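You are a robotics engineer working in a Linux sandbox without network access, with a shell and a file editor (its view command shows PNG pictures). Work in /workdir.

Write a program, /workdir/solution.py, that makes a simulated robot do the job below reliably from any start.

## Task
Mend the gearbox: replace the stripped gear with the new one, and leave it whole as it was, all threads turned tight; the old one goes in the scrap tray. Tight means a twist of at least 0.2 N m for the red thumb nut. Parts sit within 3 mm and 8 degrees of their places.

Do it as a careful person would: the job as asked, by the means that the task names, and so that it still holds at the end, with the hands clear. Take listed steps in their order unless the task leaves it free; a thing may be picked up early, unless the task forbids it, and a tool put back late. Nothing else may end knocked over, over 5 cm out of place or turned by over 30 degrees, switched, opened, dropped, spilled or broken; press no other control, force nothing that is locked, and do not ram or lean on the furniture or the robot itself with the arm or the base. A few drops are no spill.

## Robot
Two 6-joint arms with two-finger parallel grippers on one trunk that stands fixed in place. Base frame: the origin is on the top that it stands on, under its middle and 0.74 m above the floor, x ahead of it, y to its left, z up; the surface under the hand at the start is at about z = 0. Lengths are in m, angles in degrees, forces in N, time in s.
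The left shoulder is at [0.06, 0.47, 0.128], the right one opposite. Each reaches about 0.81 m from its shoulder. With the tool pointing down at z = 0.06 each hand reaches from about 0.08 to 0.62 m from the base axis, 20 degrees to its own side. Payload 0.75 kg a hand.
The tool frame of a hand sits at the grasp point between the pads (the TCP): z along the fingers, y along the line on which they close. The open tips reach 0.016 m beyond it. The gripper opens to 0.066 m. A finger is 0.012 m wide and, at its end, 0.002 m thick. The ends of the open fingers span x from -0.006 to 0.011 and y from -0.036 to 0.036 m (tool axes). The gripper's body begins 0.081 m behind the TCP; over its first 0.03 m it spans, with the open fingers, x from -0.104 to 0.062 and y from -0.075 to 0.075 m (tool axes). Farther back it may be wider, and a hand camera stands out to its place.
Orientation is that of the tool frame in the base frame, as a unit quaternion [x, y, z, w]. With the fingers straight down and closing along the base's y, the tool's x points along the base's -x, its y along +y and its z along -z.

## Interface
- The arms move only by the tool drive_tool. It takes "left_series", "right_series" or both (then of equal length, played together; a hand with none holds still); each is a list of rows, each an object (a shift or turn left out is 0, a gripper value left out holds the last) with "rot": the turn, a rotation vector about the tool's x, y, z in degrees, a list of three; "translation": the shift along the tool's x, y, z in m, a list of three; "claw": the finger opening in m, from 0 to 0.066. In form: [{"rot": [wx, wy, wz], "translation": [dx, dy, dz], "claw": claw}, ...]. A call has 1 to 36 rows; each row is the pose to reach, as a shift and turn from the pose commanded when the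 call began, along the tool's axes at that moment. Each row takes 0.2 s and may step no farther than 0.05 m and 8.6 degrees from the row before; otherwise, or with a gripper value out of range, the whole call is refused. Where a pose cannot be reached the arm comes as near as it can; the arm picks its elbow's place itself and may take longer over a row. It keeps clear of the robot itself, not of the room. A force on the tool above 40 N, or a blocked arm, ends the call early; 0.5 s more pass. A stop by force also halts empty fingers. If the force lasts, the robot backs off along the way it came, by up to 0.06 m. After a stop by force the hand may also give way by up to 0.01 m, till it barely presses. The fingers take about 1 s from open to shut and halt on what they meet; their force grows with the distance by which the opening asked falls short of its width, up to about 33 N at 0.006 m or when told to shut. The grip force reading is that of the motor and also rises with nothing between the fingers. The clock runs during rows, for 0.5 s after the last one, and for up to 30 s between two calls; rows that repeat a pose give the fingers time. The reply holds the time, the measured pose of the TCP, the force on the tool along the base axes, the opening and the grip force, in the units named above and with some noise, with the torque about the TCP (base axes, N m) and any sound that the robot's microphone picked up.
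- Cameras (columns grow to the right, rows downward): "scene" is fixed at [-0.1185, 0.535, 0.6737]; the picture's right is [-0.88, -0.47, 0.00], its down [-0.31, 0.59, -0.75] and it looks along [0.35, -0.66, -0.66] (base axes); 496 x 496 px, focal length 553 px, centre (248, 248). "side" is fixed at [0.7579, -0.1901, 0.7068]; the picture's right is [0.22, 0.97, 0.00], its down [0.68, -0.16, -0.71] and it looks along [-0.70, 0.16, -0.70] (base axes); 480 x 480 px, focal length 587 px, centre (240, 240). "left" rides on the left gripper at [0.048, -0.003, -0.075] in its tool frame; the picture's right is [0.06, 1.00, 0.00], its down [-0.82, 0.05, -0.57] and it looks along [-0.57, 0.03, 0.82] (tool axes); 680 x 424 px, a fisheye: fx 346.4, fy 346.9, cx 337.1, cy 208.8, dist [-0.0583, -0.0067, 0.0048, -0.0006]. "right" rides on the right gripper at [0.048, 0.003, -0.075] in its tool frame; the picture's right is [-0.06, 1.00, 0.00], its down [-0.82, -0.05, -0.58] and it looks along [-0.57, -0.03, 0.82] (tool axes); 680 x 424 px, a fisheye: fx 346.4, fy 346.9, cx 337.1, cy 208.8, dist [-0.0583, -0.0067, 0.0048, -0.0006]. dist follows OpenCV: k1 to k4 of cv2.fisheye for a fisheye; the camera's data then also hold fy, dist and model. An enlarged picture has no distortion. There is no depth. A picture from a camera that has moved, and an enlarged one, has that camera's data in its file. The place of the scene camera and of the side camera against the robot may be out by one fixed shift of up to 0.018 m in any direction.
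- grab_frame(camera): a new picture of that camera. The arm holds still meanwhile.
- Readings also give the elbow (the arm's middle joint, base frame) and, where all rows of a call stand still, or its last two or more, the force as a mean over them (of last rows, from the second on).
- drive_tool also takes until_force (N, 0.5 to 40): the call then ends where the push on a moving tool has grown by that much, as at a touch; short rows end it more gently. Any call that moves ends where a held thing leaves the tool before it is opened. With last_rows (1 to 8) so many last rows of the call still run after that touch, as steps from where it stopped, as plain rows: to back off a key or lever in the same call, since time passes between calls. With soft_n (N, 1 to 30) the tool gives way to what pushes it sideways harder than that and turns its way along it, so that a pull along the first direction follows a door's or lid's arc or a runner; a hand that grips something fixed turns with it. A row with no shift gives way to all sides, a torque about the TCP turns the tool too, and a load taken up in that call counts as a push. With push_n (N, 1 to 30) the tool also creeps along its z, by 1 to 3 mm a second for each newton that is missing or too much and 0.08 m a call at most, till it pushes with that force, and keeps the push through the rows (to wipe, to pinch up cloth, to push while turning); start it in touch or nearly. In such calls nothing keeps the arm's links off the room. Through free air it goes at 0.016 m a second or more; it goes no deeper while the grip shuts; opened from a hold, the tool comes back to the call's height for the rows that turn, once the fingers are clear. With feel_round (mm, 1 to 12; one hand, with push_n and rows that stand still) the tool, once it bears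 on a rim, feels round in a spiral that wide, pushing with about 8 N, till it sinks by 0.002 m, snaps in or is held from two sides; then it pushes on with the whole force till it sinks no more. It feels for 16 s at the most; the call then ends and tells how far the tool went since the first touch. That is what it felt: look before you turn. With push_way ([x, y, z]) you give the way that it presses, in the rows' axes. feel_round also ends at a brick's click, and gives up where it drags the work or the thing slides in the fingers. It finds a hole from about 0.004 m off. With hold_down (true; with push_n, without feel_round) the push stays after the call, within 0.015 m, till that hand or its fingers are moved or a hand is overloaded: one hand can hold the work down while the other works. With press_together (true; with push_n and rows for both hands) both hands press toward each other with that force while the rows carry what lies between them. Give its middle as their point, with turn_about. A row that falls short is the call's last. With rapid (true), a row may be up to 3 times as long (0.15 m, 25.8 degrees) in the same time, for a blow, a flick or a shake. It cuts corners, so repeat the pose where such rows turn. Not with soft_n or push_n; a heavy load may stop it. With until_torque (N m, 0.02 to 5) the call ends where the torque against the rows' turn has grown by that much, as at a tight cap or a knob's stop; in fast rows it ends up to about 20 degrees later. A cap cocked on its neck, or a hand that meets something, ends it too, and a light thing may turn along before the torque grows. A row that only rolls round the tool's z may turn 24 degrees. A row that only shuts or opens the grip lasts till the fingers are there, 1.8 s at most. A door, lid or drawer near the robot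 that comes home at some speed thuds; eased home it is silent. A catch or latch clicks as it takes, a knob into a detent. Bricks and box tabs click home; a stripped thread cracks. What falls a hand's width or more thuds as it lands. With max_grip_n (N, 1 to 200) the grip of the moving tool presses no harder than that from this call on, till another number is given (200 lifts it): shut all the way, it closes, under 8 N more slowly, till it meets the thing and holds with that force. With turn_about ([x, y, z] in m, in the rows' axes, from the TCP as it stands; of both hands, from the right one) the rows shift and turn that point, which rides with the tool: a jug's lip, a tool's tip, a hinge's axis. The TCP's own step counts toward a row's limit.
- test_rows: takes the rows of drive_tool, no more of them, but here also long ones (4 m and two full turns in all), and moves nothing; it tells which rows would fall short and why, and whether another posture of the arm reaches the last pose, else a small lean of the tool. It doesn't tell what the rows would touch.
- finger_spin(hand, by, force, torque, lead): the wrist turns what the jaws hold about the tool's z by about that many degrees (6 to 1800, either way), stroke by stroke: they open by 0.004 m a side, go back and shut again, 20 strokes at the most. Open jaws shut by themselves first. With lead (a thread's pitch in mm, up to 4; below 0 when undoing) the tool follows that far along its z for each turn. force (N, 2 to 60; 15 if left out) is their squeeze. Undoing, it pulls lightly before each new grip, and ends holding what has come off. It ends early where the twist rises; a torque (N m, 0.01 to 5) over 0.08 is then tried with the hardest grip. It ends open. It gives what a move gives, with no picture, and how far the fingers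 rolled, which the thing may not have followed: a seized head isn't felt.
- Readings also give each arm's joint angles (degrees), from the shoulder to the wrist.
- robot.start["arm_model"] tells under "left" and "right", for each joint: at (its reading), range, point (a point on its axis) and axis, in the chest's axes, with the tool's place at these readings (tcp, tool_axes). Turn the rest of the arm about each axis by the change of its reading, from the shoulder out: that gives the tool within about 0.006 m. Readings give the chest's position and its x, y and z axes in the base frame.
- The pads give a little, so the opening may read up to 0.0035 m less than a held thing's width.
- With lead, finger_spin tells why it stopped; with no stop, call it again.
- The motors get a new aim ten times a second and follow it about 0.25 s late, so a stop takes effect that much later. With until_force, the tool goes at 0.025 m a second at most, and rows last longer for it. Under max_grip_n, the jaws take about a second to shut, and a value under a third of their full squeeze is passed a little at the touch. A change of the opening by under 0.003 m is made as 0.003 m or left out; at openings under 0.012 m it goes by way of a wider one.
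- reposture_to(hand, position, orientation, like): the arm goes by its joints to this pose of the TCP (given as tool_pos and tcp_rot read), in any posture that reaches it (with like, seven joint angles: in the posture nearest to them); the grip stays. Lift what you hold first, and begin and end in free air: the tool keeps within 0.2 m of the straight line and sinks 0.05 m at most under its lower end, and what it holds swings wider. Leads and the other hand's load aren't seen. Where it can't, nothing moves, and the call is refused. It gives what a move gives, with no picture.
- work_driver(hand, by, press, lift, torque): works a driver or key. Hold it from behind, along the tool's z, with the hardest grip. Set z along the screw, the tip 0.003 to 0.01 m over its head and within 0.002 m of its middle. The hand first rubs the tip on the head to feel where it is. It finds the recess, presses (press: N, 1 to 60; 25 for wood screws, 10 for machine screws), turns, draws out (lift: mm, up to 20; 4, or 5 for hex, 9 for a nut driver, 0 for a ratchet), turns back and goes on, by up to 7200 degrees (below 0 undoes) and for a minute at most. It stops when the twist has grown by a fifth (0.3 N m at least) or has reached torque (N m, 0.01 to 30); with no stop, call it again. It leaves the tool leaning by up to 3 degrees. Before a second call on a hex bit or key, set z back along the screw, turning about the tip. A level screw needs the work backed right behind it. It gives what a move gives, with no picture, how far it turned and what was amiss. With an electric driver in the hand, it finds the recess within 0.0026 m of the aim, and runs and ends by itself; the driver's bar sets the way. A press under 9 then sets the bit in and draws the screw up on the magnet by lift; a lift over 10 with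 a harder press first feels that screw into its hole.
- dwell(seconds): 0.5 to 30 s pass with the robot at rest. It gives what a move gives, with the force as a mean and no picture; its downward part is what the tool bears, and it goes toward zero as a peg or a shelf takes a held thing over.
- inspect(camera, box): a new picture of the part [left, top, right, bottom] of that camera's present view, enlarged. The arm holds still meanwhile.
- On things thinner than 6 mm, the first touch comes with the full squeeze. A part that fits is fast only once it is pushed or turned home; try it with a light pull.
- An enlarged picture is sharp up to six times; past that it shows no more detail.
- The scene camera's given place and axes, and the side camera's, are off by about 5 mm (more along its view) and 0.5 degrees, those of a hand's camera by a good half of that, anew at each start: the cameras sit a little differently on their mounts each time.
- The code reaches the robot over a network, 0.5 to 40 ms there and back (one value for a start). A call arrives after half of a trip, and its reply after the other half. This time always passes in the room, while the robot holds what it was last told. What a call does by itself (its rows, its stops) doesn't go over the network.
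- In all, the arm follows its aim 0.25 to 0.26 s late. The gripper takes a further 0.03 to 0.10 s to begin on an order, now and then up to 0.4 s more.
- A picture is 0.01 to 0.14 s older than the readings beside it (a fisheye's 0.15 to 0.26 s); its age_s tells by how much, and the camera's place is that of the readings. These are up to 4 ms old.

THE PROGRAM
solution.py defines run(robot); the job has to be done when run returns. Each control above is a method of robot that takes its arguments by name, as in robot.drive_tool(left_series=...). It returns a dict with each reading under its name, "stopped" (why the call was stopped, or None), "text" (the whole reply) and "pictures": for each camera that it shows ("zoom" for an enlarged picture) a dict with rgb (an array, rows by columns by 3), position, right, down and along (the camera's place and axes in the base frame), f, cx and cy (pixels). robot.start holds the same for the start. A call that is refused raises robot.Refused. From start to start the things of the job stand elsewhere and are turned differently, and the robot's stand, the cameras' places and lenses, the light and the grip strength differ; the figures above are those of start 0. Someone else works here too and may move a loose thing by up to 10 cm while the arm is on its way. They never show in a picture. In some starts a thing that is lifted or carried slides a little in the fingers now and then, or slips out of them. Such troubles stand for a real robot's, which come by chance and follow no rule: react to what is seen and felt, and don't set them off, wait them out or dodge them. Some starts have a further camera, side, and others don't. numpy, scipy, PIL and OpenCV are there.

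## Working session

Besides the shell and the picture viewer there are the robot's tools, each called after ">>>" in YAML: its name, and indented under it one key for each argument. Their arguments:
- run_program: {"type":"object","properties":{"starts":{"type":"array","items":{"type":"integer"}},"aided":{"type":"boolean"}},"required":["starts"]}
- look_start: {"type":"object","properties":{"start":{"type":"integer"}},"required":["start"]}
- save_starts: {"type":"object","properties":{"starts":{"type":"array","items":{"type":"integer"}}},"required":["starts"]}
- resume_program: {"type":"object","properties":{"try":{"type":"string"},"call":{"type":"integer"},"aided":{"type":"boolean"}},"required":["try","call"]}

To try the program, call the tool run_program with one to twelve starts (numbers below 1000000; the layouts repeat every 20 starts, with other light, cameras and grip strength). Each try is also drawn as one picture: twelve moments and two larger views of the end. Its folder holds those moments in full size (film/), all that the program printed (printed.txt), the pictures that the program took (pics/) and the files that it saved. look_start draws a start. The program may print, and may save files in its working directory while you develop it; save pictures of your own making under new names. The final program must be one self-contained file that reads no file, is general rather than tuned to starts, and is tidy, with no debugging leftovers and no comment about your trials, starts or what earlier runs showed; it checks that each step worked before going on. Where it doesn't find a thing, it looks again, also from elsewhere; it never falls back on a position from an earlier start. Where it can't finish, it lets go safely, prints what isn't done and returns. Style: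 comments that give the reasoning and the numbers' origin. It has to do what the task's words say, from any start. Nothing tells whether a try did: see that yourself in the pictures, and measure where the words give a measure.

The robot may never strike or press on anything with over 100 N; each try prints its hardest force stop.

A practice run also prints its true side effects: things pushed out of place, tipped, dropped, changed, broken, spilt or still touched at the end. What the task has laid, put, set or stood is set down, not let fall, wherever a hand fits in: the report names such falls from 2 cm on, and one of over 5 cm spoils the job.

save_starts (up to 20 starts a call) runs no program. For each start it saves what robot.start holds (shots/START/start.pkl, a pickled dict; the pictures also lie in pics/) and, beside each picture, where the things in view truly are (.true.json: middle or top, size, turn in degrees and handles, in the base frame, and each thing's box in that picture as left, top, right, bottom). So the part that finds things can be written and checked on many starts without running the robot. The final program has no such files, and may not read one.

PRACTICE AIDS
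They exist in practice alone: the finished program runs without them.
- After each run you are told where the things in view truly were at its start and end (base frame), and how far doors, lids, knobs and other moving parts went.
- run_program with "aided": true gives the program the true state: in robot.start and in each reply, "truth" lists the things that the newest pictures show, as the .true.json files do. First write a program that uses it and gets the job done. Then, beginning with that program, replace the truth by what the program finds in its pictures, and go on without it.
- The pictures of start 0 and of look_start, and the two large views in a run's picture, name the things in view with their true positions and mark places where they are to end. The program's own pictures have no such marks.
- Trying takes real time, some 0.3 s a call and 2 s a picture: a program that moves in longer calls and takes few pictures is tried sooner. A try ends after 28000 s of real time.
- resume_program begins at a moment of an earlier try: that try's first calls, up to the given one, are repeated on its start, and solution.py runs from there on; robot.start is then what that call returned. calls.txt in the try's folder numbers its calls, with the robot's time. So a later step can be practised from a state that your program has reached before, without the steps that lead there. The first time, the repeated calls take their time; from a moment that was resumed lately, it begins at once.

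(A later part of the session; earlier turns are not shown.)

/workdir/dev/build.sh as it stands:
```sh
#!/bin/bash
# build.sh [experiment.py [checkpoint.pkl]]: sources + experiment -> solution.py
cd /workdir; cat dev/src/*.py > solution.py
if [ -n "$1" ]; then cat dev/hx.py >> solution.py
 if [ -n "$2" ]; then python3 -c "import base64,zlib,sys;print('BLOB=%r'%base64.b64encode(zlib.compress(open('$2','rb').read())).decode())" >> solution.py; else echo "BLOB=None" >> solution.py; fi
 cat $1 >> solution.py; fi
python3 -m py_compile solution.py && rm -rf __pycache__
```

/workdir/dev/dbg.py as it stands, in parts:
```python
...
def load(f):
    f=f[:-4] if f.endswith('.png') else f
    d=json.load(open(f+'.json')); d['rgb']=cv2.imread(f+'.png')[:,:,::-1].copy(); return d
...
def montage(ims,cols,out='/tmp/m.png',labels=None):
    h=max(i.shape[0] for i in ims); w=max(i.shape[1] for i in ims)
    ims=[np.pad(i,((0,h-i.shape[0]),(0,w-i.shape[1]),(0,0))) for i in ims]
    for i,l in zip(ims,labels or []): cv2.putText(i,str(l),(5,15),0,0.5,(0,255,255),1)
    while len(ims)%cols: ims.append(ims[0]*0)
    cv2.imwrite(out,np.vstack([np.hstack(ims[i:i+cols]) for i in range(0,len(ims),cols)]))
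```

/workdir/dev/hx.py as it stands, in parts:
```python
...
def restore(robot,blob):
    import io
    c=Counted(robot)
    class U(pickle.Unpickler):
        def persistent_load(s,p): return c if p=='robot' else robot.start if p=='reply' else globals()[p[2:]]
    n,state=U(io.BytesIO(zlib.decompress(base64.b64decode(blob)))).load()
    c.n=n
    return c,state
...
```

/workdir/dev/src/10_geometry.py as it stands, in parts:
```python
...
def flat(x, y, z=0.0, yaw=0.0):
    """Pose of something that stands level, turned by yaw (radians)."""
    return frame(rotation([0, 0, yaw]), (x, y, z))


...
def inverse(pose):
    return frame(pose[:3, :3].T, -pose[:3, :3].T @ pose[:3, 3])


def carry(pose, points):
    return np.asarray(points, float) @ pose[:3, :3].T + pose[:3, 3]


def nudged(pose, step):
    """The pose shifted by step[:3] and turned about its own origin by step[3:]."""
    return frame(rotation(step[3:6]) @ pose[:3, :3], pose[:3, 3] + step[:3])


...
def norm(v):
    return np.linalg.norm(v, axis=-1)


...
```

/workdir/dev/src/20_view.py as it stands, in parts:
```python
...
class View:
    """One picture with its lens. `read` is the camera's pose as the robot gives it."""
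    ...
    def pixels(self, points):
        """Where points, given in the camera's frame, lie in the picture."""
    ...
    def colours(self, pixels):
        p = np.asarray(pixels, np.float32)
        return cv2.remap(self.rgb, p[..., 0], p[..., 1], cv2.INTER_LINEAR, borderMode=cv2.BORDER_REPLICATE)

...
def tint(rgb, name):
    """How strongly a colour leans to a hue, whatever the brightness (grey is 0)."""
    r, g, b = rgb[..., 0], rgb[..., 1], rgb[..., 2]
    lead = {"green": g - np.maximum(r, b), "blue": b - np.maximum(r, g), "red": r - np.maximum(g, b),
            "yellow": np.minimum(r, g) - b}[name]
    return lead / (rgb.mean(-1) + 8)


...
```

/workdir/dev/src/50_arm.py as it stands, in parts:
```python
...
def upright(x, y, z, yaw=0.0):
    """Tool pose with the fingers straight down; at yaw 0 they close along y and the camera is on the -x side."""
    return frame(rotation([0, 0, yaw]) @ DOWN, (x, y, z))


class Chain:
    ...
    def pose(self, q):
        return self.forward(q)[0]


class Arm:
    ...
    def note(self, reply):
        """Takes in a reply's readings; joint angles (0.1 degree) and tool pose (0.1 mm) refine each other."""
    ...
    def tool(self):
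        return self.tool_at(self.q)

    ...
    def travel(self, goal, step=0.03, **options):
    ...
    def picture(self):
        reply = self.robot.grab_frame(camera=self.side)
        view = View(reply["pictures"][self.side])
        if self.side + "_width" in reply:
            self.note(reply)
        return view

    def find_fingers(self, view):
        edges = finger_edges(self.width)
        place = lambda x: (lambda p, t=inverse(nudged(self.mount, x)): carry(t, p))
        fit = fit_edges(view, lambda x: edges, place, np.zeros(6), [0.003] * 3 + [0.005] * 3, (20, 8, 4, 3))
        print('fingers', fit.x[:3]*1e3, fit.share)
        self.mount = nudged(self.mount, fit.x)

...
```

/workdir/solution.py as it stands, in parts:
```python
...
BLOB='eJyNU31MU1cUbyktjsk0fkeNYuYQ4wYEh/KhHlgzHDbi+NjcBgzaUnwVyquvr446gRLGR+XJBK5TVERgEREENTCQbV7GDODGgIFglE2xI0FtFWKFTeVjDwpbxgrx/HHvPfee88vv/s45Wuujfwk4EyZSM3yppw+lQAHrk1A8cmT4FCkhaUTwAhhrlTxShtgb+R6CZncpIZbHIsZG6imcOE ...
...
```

```bash
cd /workdir; cat > dev/e6.py <<'EOF'
R=np.radians
def run(robot):
    robot,a=restore(robot,BLOB)
    log=[]
    a.travel(upright(0,-.15,.135,0),claw=.066)
    parts=dict(new=(.031,-.232,.011),mid=(-.113,-.238,.011),out=(-.041,-.229,.011),old=(.028,-.155,.011),nut=(-.071,-.158,.008),b0=(-.075,-.08,.005),b1=(-.075,-.01,.005),b2=(-.075,.05,.005))
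    for name,p in parts.items():
        for yaw,off in ((90,.048),(90,-.02)) if name[0]!='b' else ((0,0),):
            T=upright(*p[:2],.11 if name in('old','b0','b1','b2') else .075,R(yaw)); T[:3,3]-=T[:3,0]*off
            a.travel(T); a.note(robot.dwell(seconds=.5))
            v=a.picture(); cam=a.tool@a.mount; c=v.pixels(carry(inverse(cam),p)); h=int(346*(.05 if name[0]=='b' else .034)/norm(cam[:3,3]-p))
            box=np.clip([c[0]-h,c[1]-h,c[0]+h,c[1]+h],0,[679,423,679,423]).astype(int).tolist()
            r=robot.inspect(camera='right',box=box); log.append(dict(name=name,p=p,pic=r['pictures']['zoom'],cam=cam,q=a.q,read=v.read))
    pickle.dump(log,open('log.pkl','wb'))
EOF
dev/build.sh dev/e6.py runs/016_start0/ck_gearoff0.pkl
```

```text
(no output)
```

>>> resume_program:
  try: "runs/016_start0"
  call: 246

```text
start 0: the program ran to its end; ended at 377 s after 53 calls; force stops 0; side effects: none; picture: runs/019_start0/film.png
truly, at the start (base frame, m): new gear middle [0.281, -0.282, 0.011], turned -120.0 degrees; middle gear middle [0.25, -0.052, 0.042], turned -90.0 degrees; output gear middle [0.25, -0.088, 0.053], turned -90.0 degrees; bearing bridge middle [0.25, -0.05, 0.07], turned -90.0 degrees; red thumb nut middle [0.25, 0.034, 0.081], turned -90.0 degrees; red thumb nut middle [0.25, -0.134, 0.081], turned -90.0 degrees; stripped gear middle [0.25, -0.016, 0.031], turned -90.0 degrees; scrap tray top [0.233, 0.209, 0.004], turned -72.0 degrees; leaflet middle [0.47, -0.124, 0.133], turned -86.0 degrees; scrap tray middle [0.233, 0.209, 0.015], turned -72.0 degrees; gearbox case middle [0.281, -0.05, 0.05], turned -90.0 degrees
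truly, at the end (base frame, m): new gear middle [0.281, -0.282, 0.011], turned -120.0 degrees; middle gear middle [0.137, -0.288, 0.011], turned -95.0 degrees; output gear middle [0.209, -0.279, 0.011], turned -90.0 degrees; bearing bridge middle [0.175, -0.058, 0.005], turned -90.0 degrees; red thumb nut middle [0.179, -0.208, 0.008], turned 170.0 degrees; red thumb nut middle [0.13, -0.202, 0.008], turned 169.0 degrees; stripped gear middle [0.278, -0.205, 0.011], turned -93.0 degrees; scrap tray top [0.233, 0.209, 0.004], turned -72.0 degrees; gearbox case middle [0.281, -0.05, 0.05], turned -90.0 degrees; scrap tray middle [0.233, 0.209, 0.015], turned -72.0 degrees; leaflet middle [0.47, -0.124, 0.133], turned -86.0 degrees
```

```bash
cd /workdir; cat > /tmp/a.py <<'EOF'
exec(open('/workdir/dev/dbg.py').read())
L=pickle.load(open('/workdir/runs/019_start0/log.pkl','rb'))
ims=[cv2.resize(l['pic']['rgb'][:,:,::-1],None,fx=.6,fy=.6,interpolation=cv2.INTER_AREA) for l in L]
montage(ims,4,labels=[l['name'] for l in L])
EOF
python3 /tmp/a.py
```

```text
(no output)
```

View /tmp/m.png

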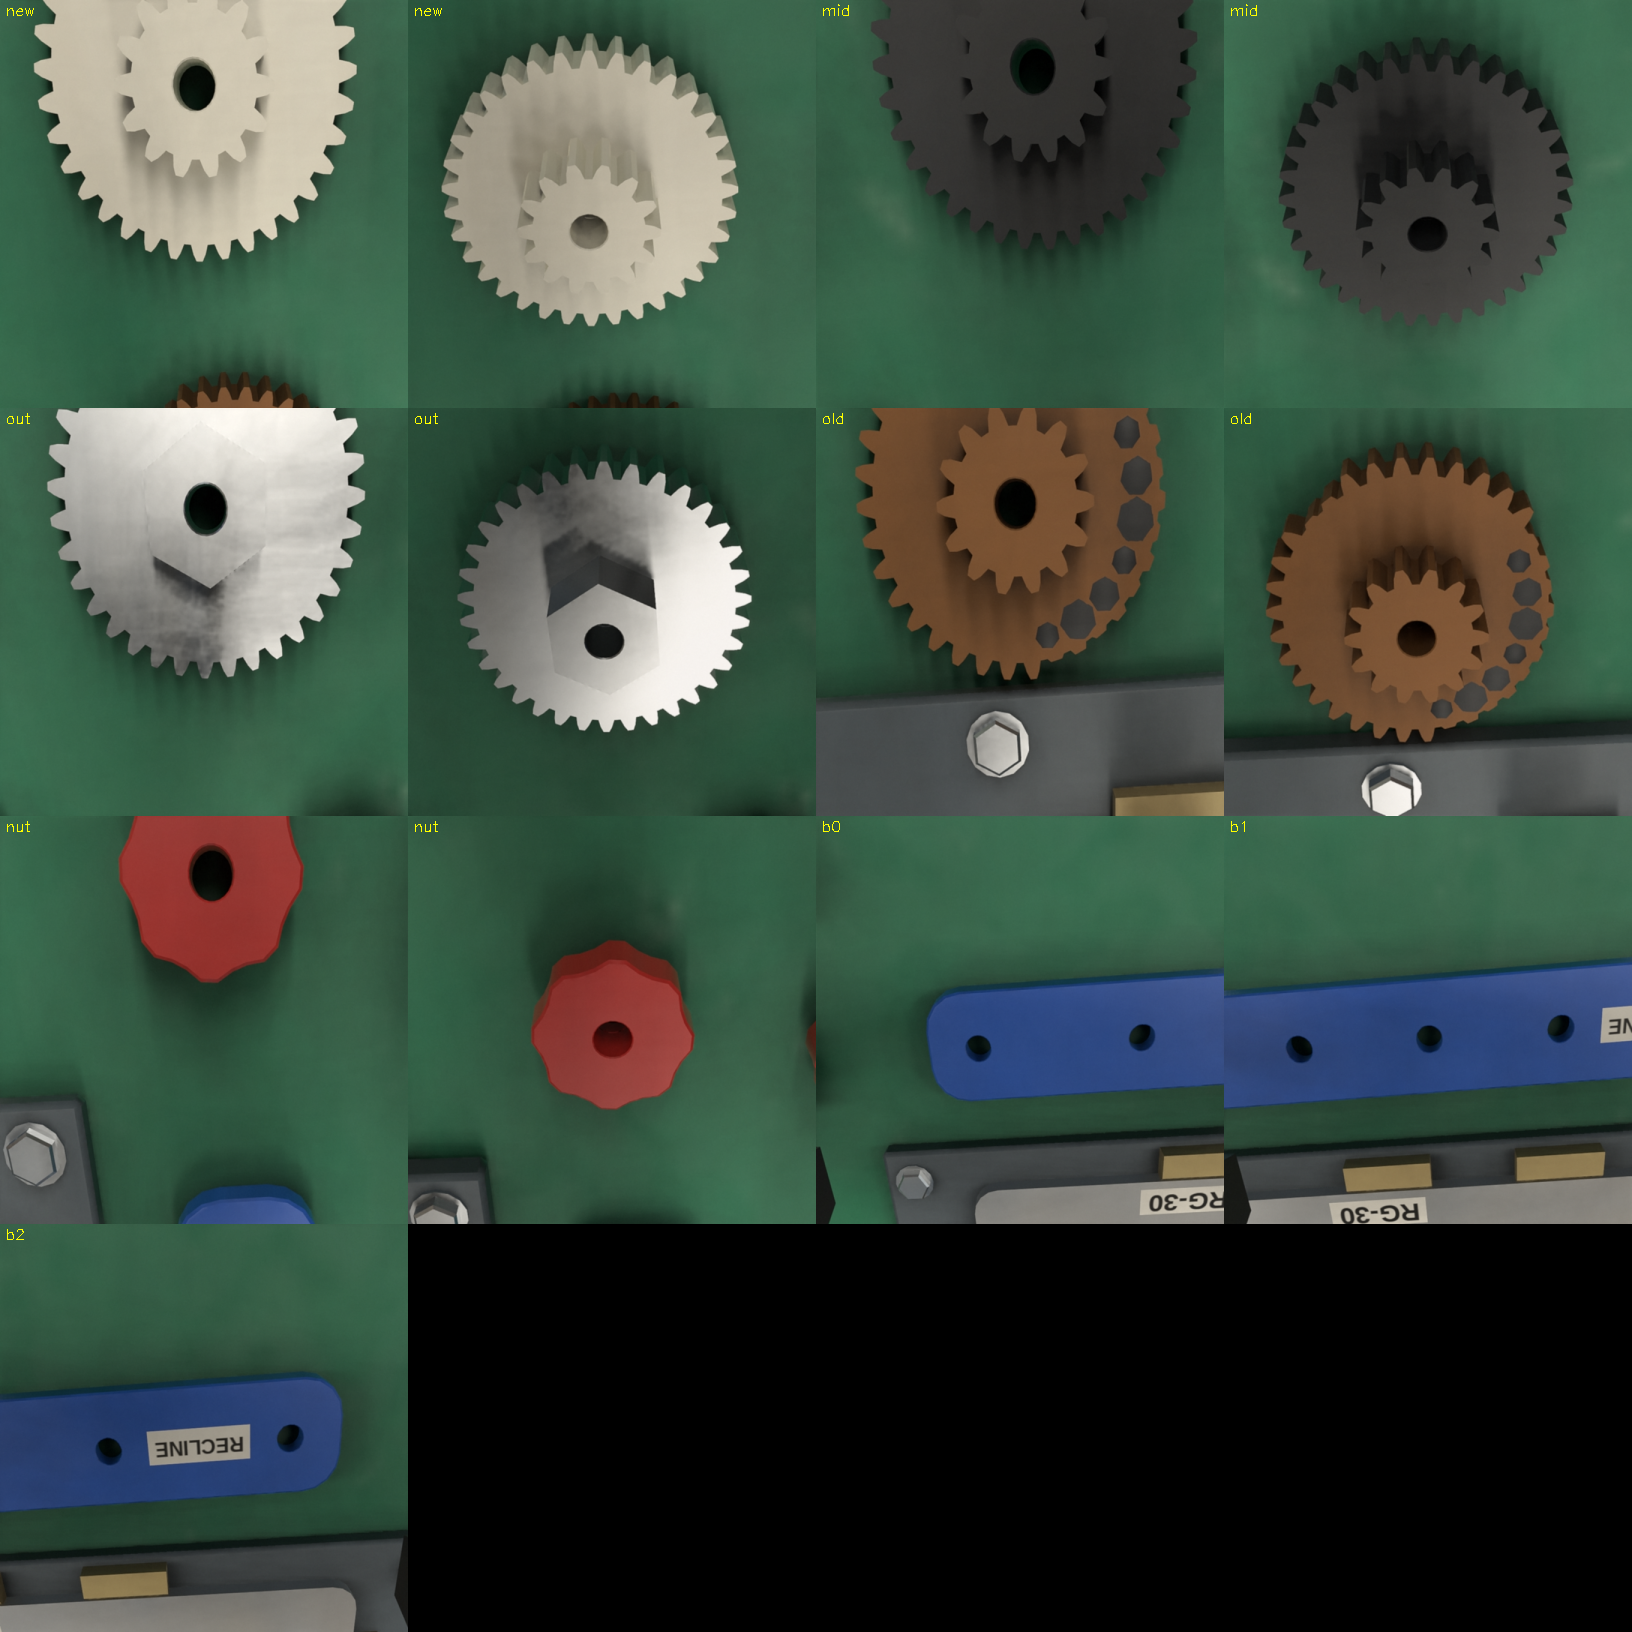

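```bash
cd /workdir; cat > /tmp/a.py <<'EOF'
exec(open('/workdir/dev/dbg.py').read())
from scipy.optimize import minimize
L=pickle.load(open('/workdir/runs/019_start0/log.pkl','rb'))
import types
S=pickle.load(open('/workdir/shots/0/start.pkl','rb'))
arm=Arm(types.SimpleNamespace(start=S),'right'); arm.find_fingers(View(S['pictures']['right']))
def cam(l):
    T=flat(-.25+.00016,.05+.00093,0,np.radians(.67))@arm.chain.pose(l['q']+np.radians([-0.27,0.13,-0.25,-1.41,1.85,1.87]))
    return T@nudged(arm.mount,np.r_[-.00051,.00022,.00051,np.radians([-.02,-.12,.14])])
def samp(v,T,P): return v.colours(v.pixels(carry(inverse(T),P)))
def polar(v,T,c,z,r,a):
    P=np.stack([c[0]+r[:,None]*np.cos(a),c[1]+r[:,None]*np.sin(a),z+0*r[:,None]*a],-1); return samp(v,T,P)
ims=[]
for i in (1,5,7,3,9):
    l=L[i]; v=View(l['pic']); T=cam(l); top=.015 if l['name']=='nut' else .022
    a=np.linspace(0,2*np.pi,720,endpoint=False)
    def bore(x):
        im=polar(v,T,x[:2]*1e-3,top,(x[2]+np.array([-.15,.15]))*1e-3,a).mean(-1); return -np.mean(im[1]-im[0])
    best=min(((bore(np.r_[l['p'][0]*1e3+dx,l['p'][1]*1e3+dy,3.25]),dx,dy) for dx in np.arange(-3,3,.25) for dy in np.arange(-3,3,.25)))
    x0=np.r_[l['p'][0]*1e3+best[1],l['p'][1]*1e3+best[2],3.25]
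    x=minimize(bore,x0,method='Nelder-Mead',options=dict(initial_simplex=x0+np.vstack([np.zeros(3),np.eye(3)*.2]))).x
    c=x[:2]*1e-3; print(l['name'],'bore',x)
    if l['name']!='nut':
        sc=[]
        for z in np.arange(.008,.013,.00025):
            im=polar(v,T,c,z,np.arange(.0215,.0255,.0002),a).mean(-1); sc.append(np.abs((im*np.exp(36j*a)).mean(1)).sum())
        z=np.arange(.008,.013,.00025)[np.argmax(sc)]; print(' wheel top',z)
        im=polar(v,T,c,z,np.arange(.026,.020,-.00005),a); ims.append(cv2.resize((255*(im/255)**.7)[:,:,::-1].astype('uint8'),None,fx=2,fy=1))
        im=polar(v,T,c,top,np.arange(.012,.006,-.00005),a); ims.append(cv2.resize((255*(im/255)**.7)[:,:,::-1].astype('uint8'),None,fx=2,fy=1))
    else:
        im=polar(v,T,c,top,np.arange(.016,.010,-.00005),a); ims.append(cv2.resize((255*(im/255)**.7)[:,:,::-1].astype('uint8'),None,fx=2,fy=1))
for im in ims:
    im[::20,:30]=(0,255,255); im[::20,700:730]=(0,255,255); im[::20,1100:1130]=(0,255,255); im[-2:]=255
montage(ims,1)
for i in (10,11,12):
    l=L[i]; v=View(l['pic']); T=cam(l)
    ys=np.arange(-.115,.1,.0001); xs=np.arange(-.1,-.05,.0001)
    X,Y=np.meshgrid(xs,ys,indexing='ij'); im=samp(v,T,np.stack([X,Y,X*0+.009],-1))
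    m=(tint(im,'blue')>.25).astype('uint8'); cs,h=cv2.findContours(m,cv2.RETR_CCOMP,cv2.CHAIN_APPROX_NONE)
    for cc,hh in zip(cs,h[0]):
        if cv2.contourArea(cc)>1500: e=cv2.minAreaRect(cc); print(i,hh[3],np.round([e[0][0]*.1-115,e[0][1]*.1-100,e[1][0]*.1,e[1][1]*.1],1))
EOF
python3 /tmp/a.py
```

```text
fingers [-1.2489 -0.7873  1.2308] 0.9838709677419355
new bore [  31.6669 -231.2128    3.2199]
 wheel top 0.012750000000000004
out bore [ -40.5197 -228.7143    3.39  ]
 wheel top 0.012750000000000004
old bore [  27.971  -154.6412    3.2131]
 wheel top 0.012750000000000004
mid bore [-111.814  -237.7188    3.3518]
 wheel top 0.012750000000000004
nut bore [ -70.5599 -157.662     3.4466]
10 -1 [ -2.7 -73.  206.4  33.9]
10 0 [-91.4 -75.    5.7   4.9]
10 0 [-46.6 -75.3   5.3   4.6]
11 -1 [ -7.6 -75.1 215.5  33.6]
11 1 [-45.1 -75.2   4.9   4.7]
11 1 [-10.  -75.5   5.6   5.3]
11 1 [ 25.1 -75.8   5.    5.1]
12 -1 [-12.9 -77.3 205.4  34.4]
12 8 [ 26.2 -76.    5.3   5.1]
12 8 [ 74.9 -76.4   4.4   5.9]
12 8 [ 50.7 -75.2   9.4  28.4]
```

View /tmp/m.png

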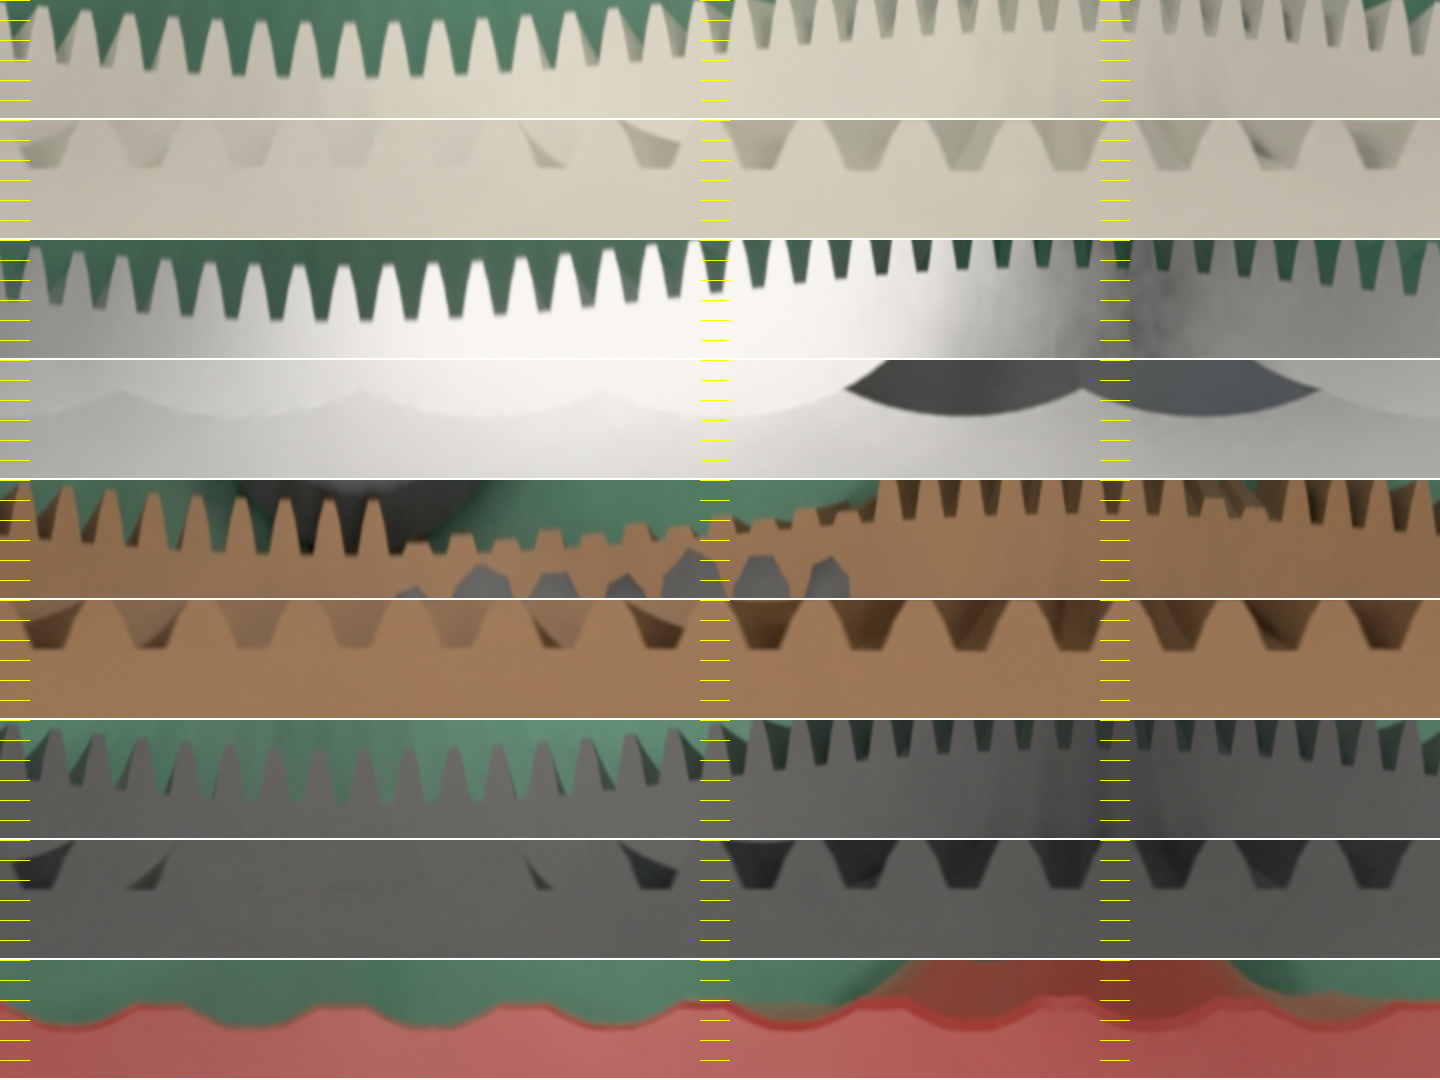

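```bash
cd /workdir; sed -i 's/36j/34j/; s/np.arange(.008,.013,.00025)/np.arange(.006,.013,.00025)/g; s/np.arange(.0215,.0255,.0002)/np.arange(.023,.027,.0002)/; s/np.arange(.026,.020,-.00005)/np.arange(.028,.022,-.00005)/; s/np.arange(.012,.006,-.00005)/np.arange(.014,.008,-.00005)/; s/for i in (1,5,7,3,9)/for i in (1,5,3)/' /tmp/a.py
python3 - <<'EOF'
s=open('/tmp/a.py').read()
s=s.replace("        im=polar(v,T,c,top,np.arange(.014","        im=polar(v,T,c,0,np.arange(.028,.022,-.00005),a); ims.append(cv2.resize((255*(im/255)**.7)[:,:,::-1].astype('uint8'),None,fx=2,fy=1))\n        im=polar(v,T,c,top,np.arange(.014")
open('/tmp/a.py','w').write(s[:s.index('for i in (10,11,12)')])
EOF
python3 /tmp/a.py
```

```text
fingers [-1.2489 -0.7873  1.2308] 0.9838709677419355
new bore [  31.6669 -231.2128    3.2199]
 wheel top 0.010000000000000004
out bore [ -40.5197 -228.7143    3.39  ]
 wheel top 0.010000000000000004
mid bore [-111.814  -237.7188    3.3518]
 wheel top 0.010000000000000004
```

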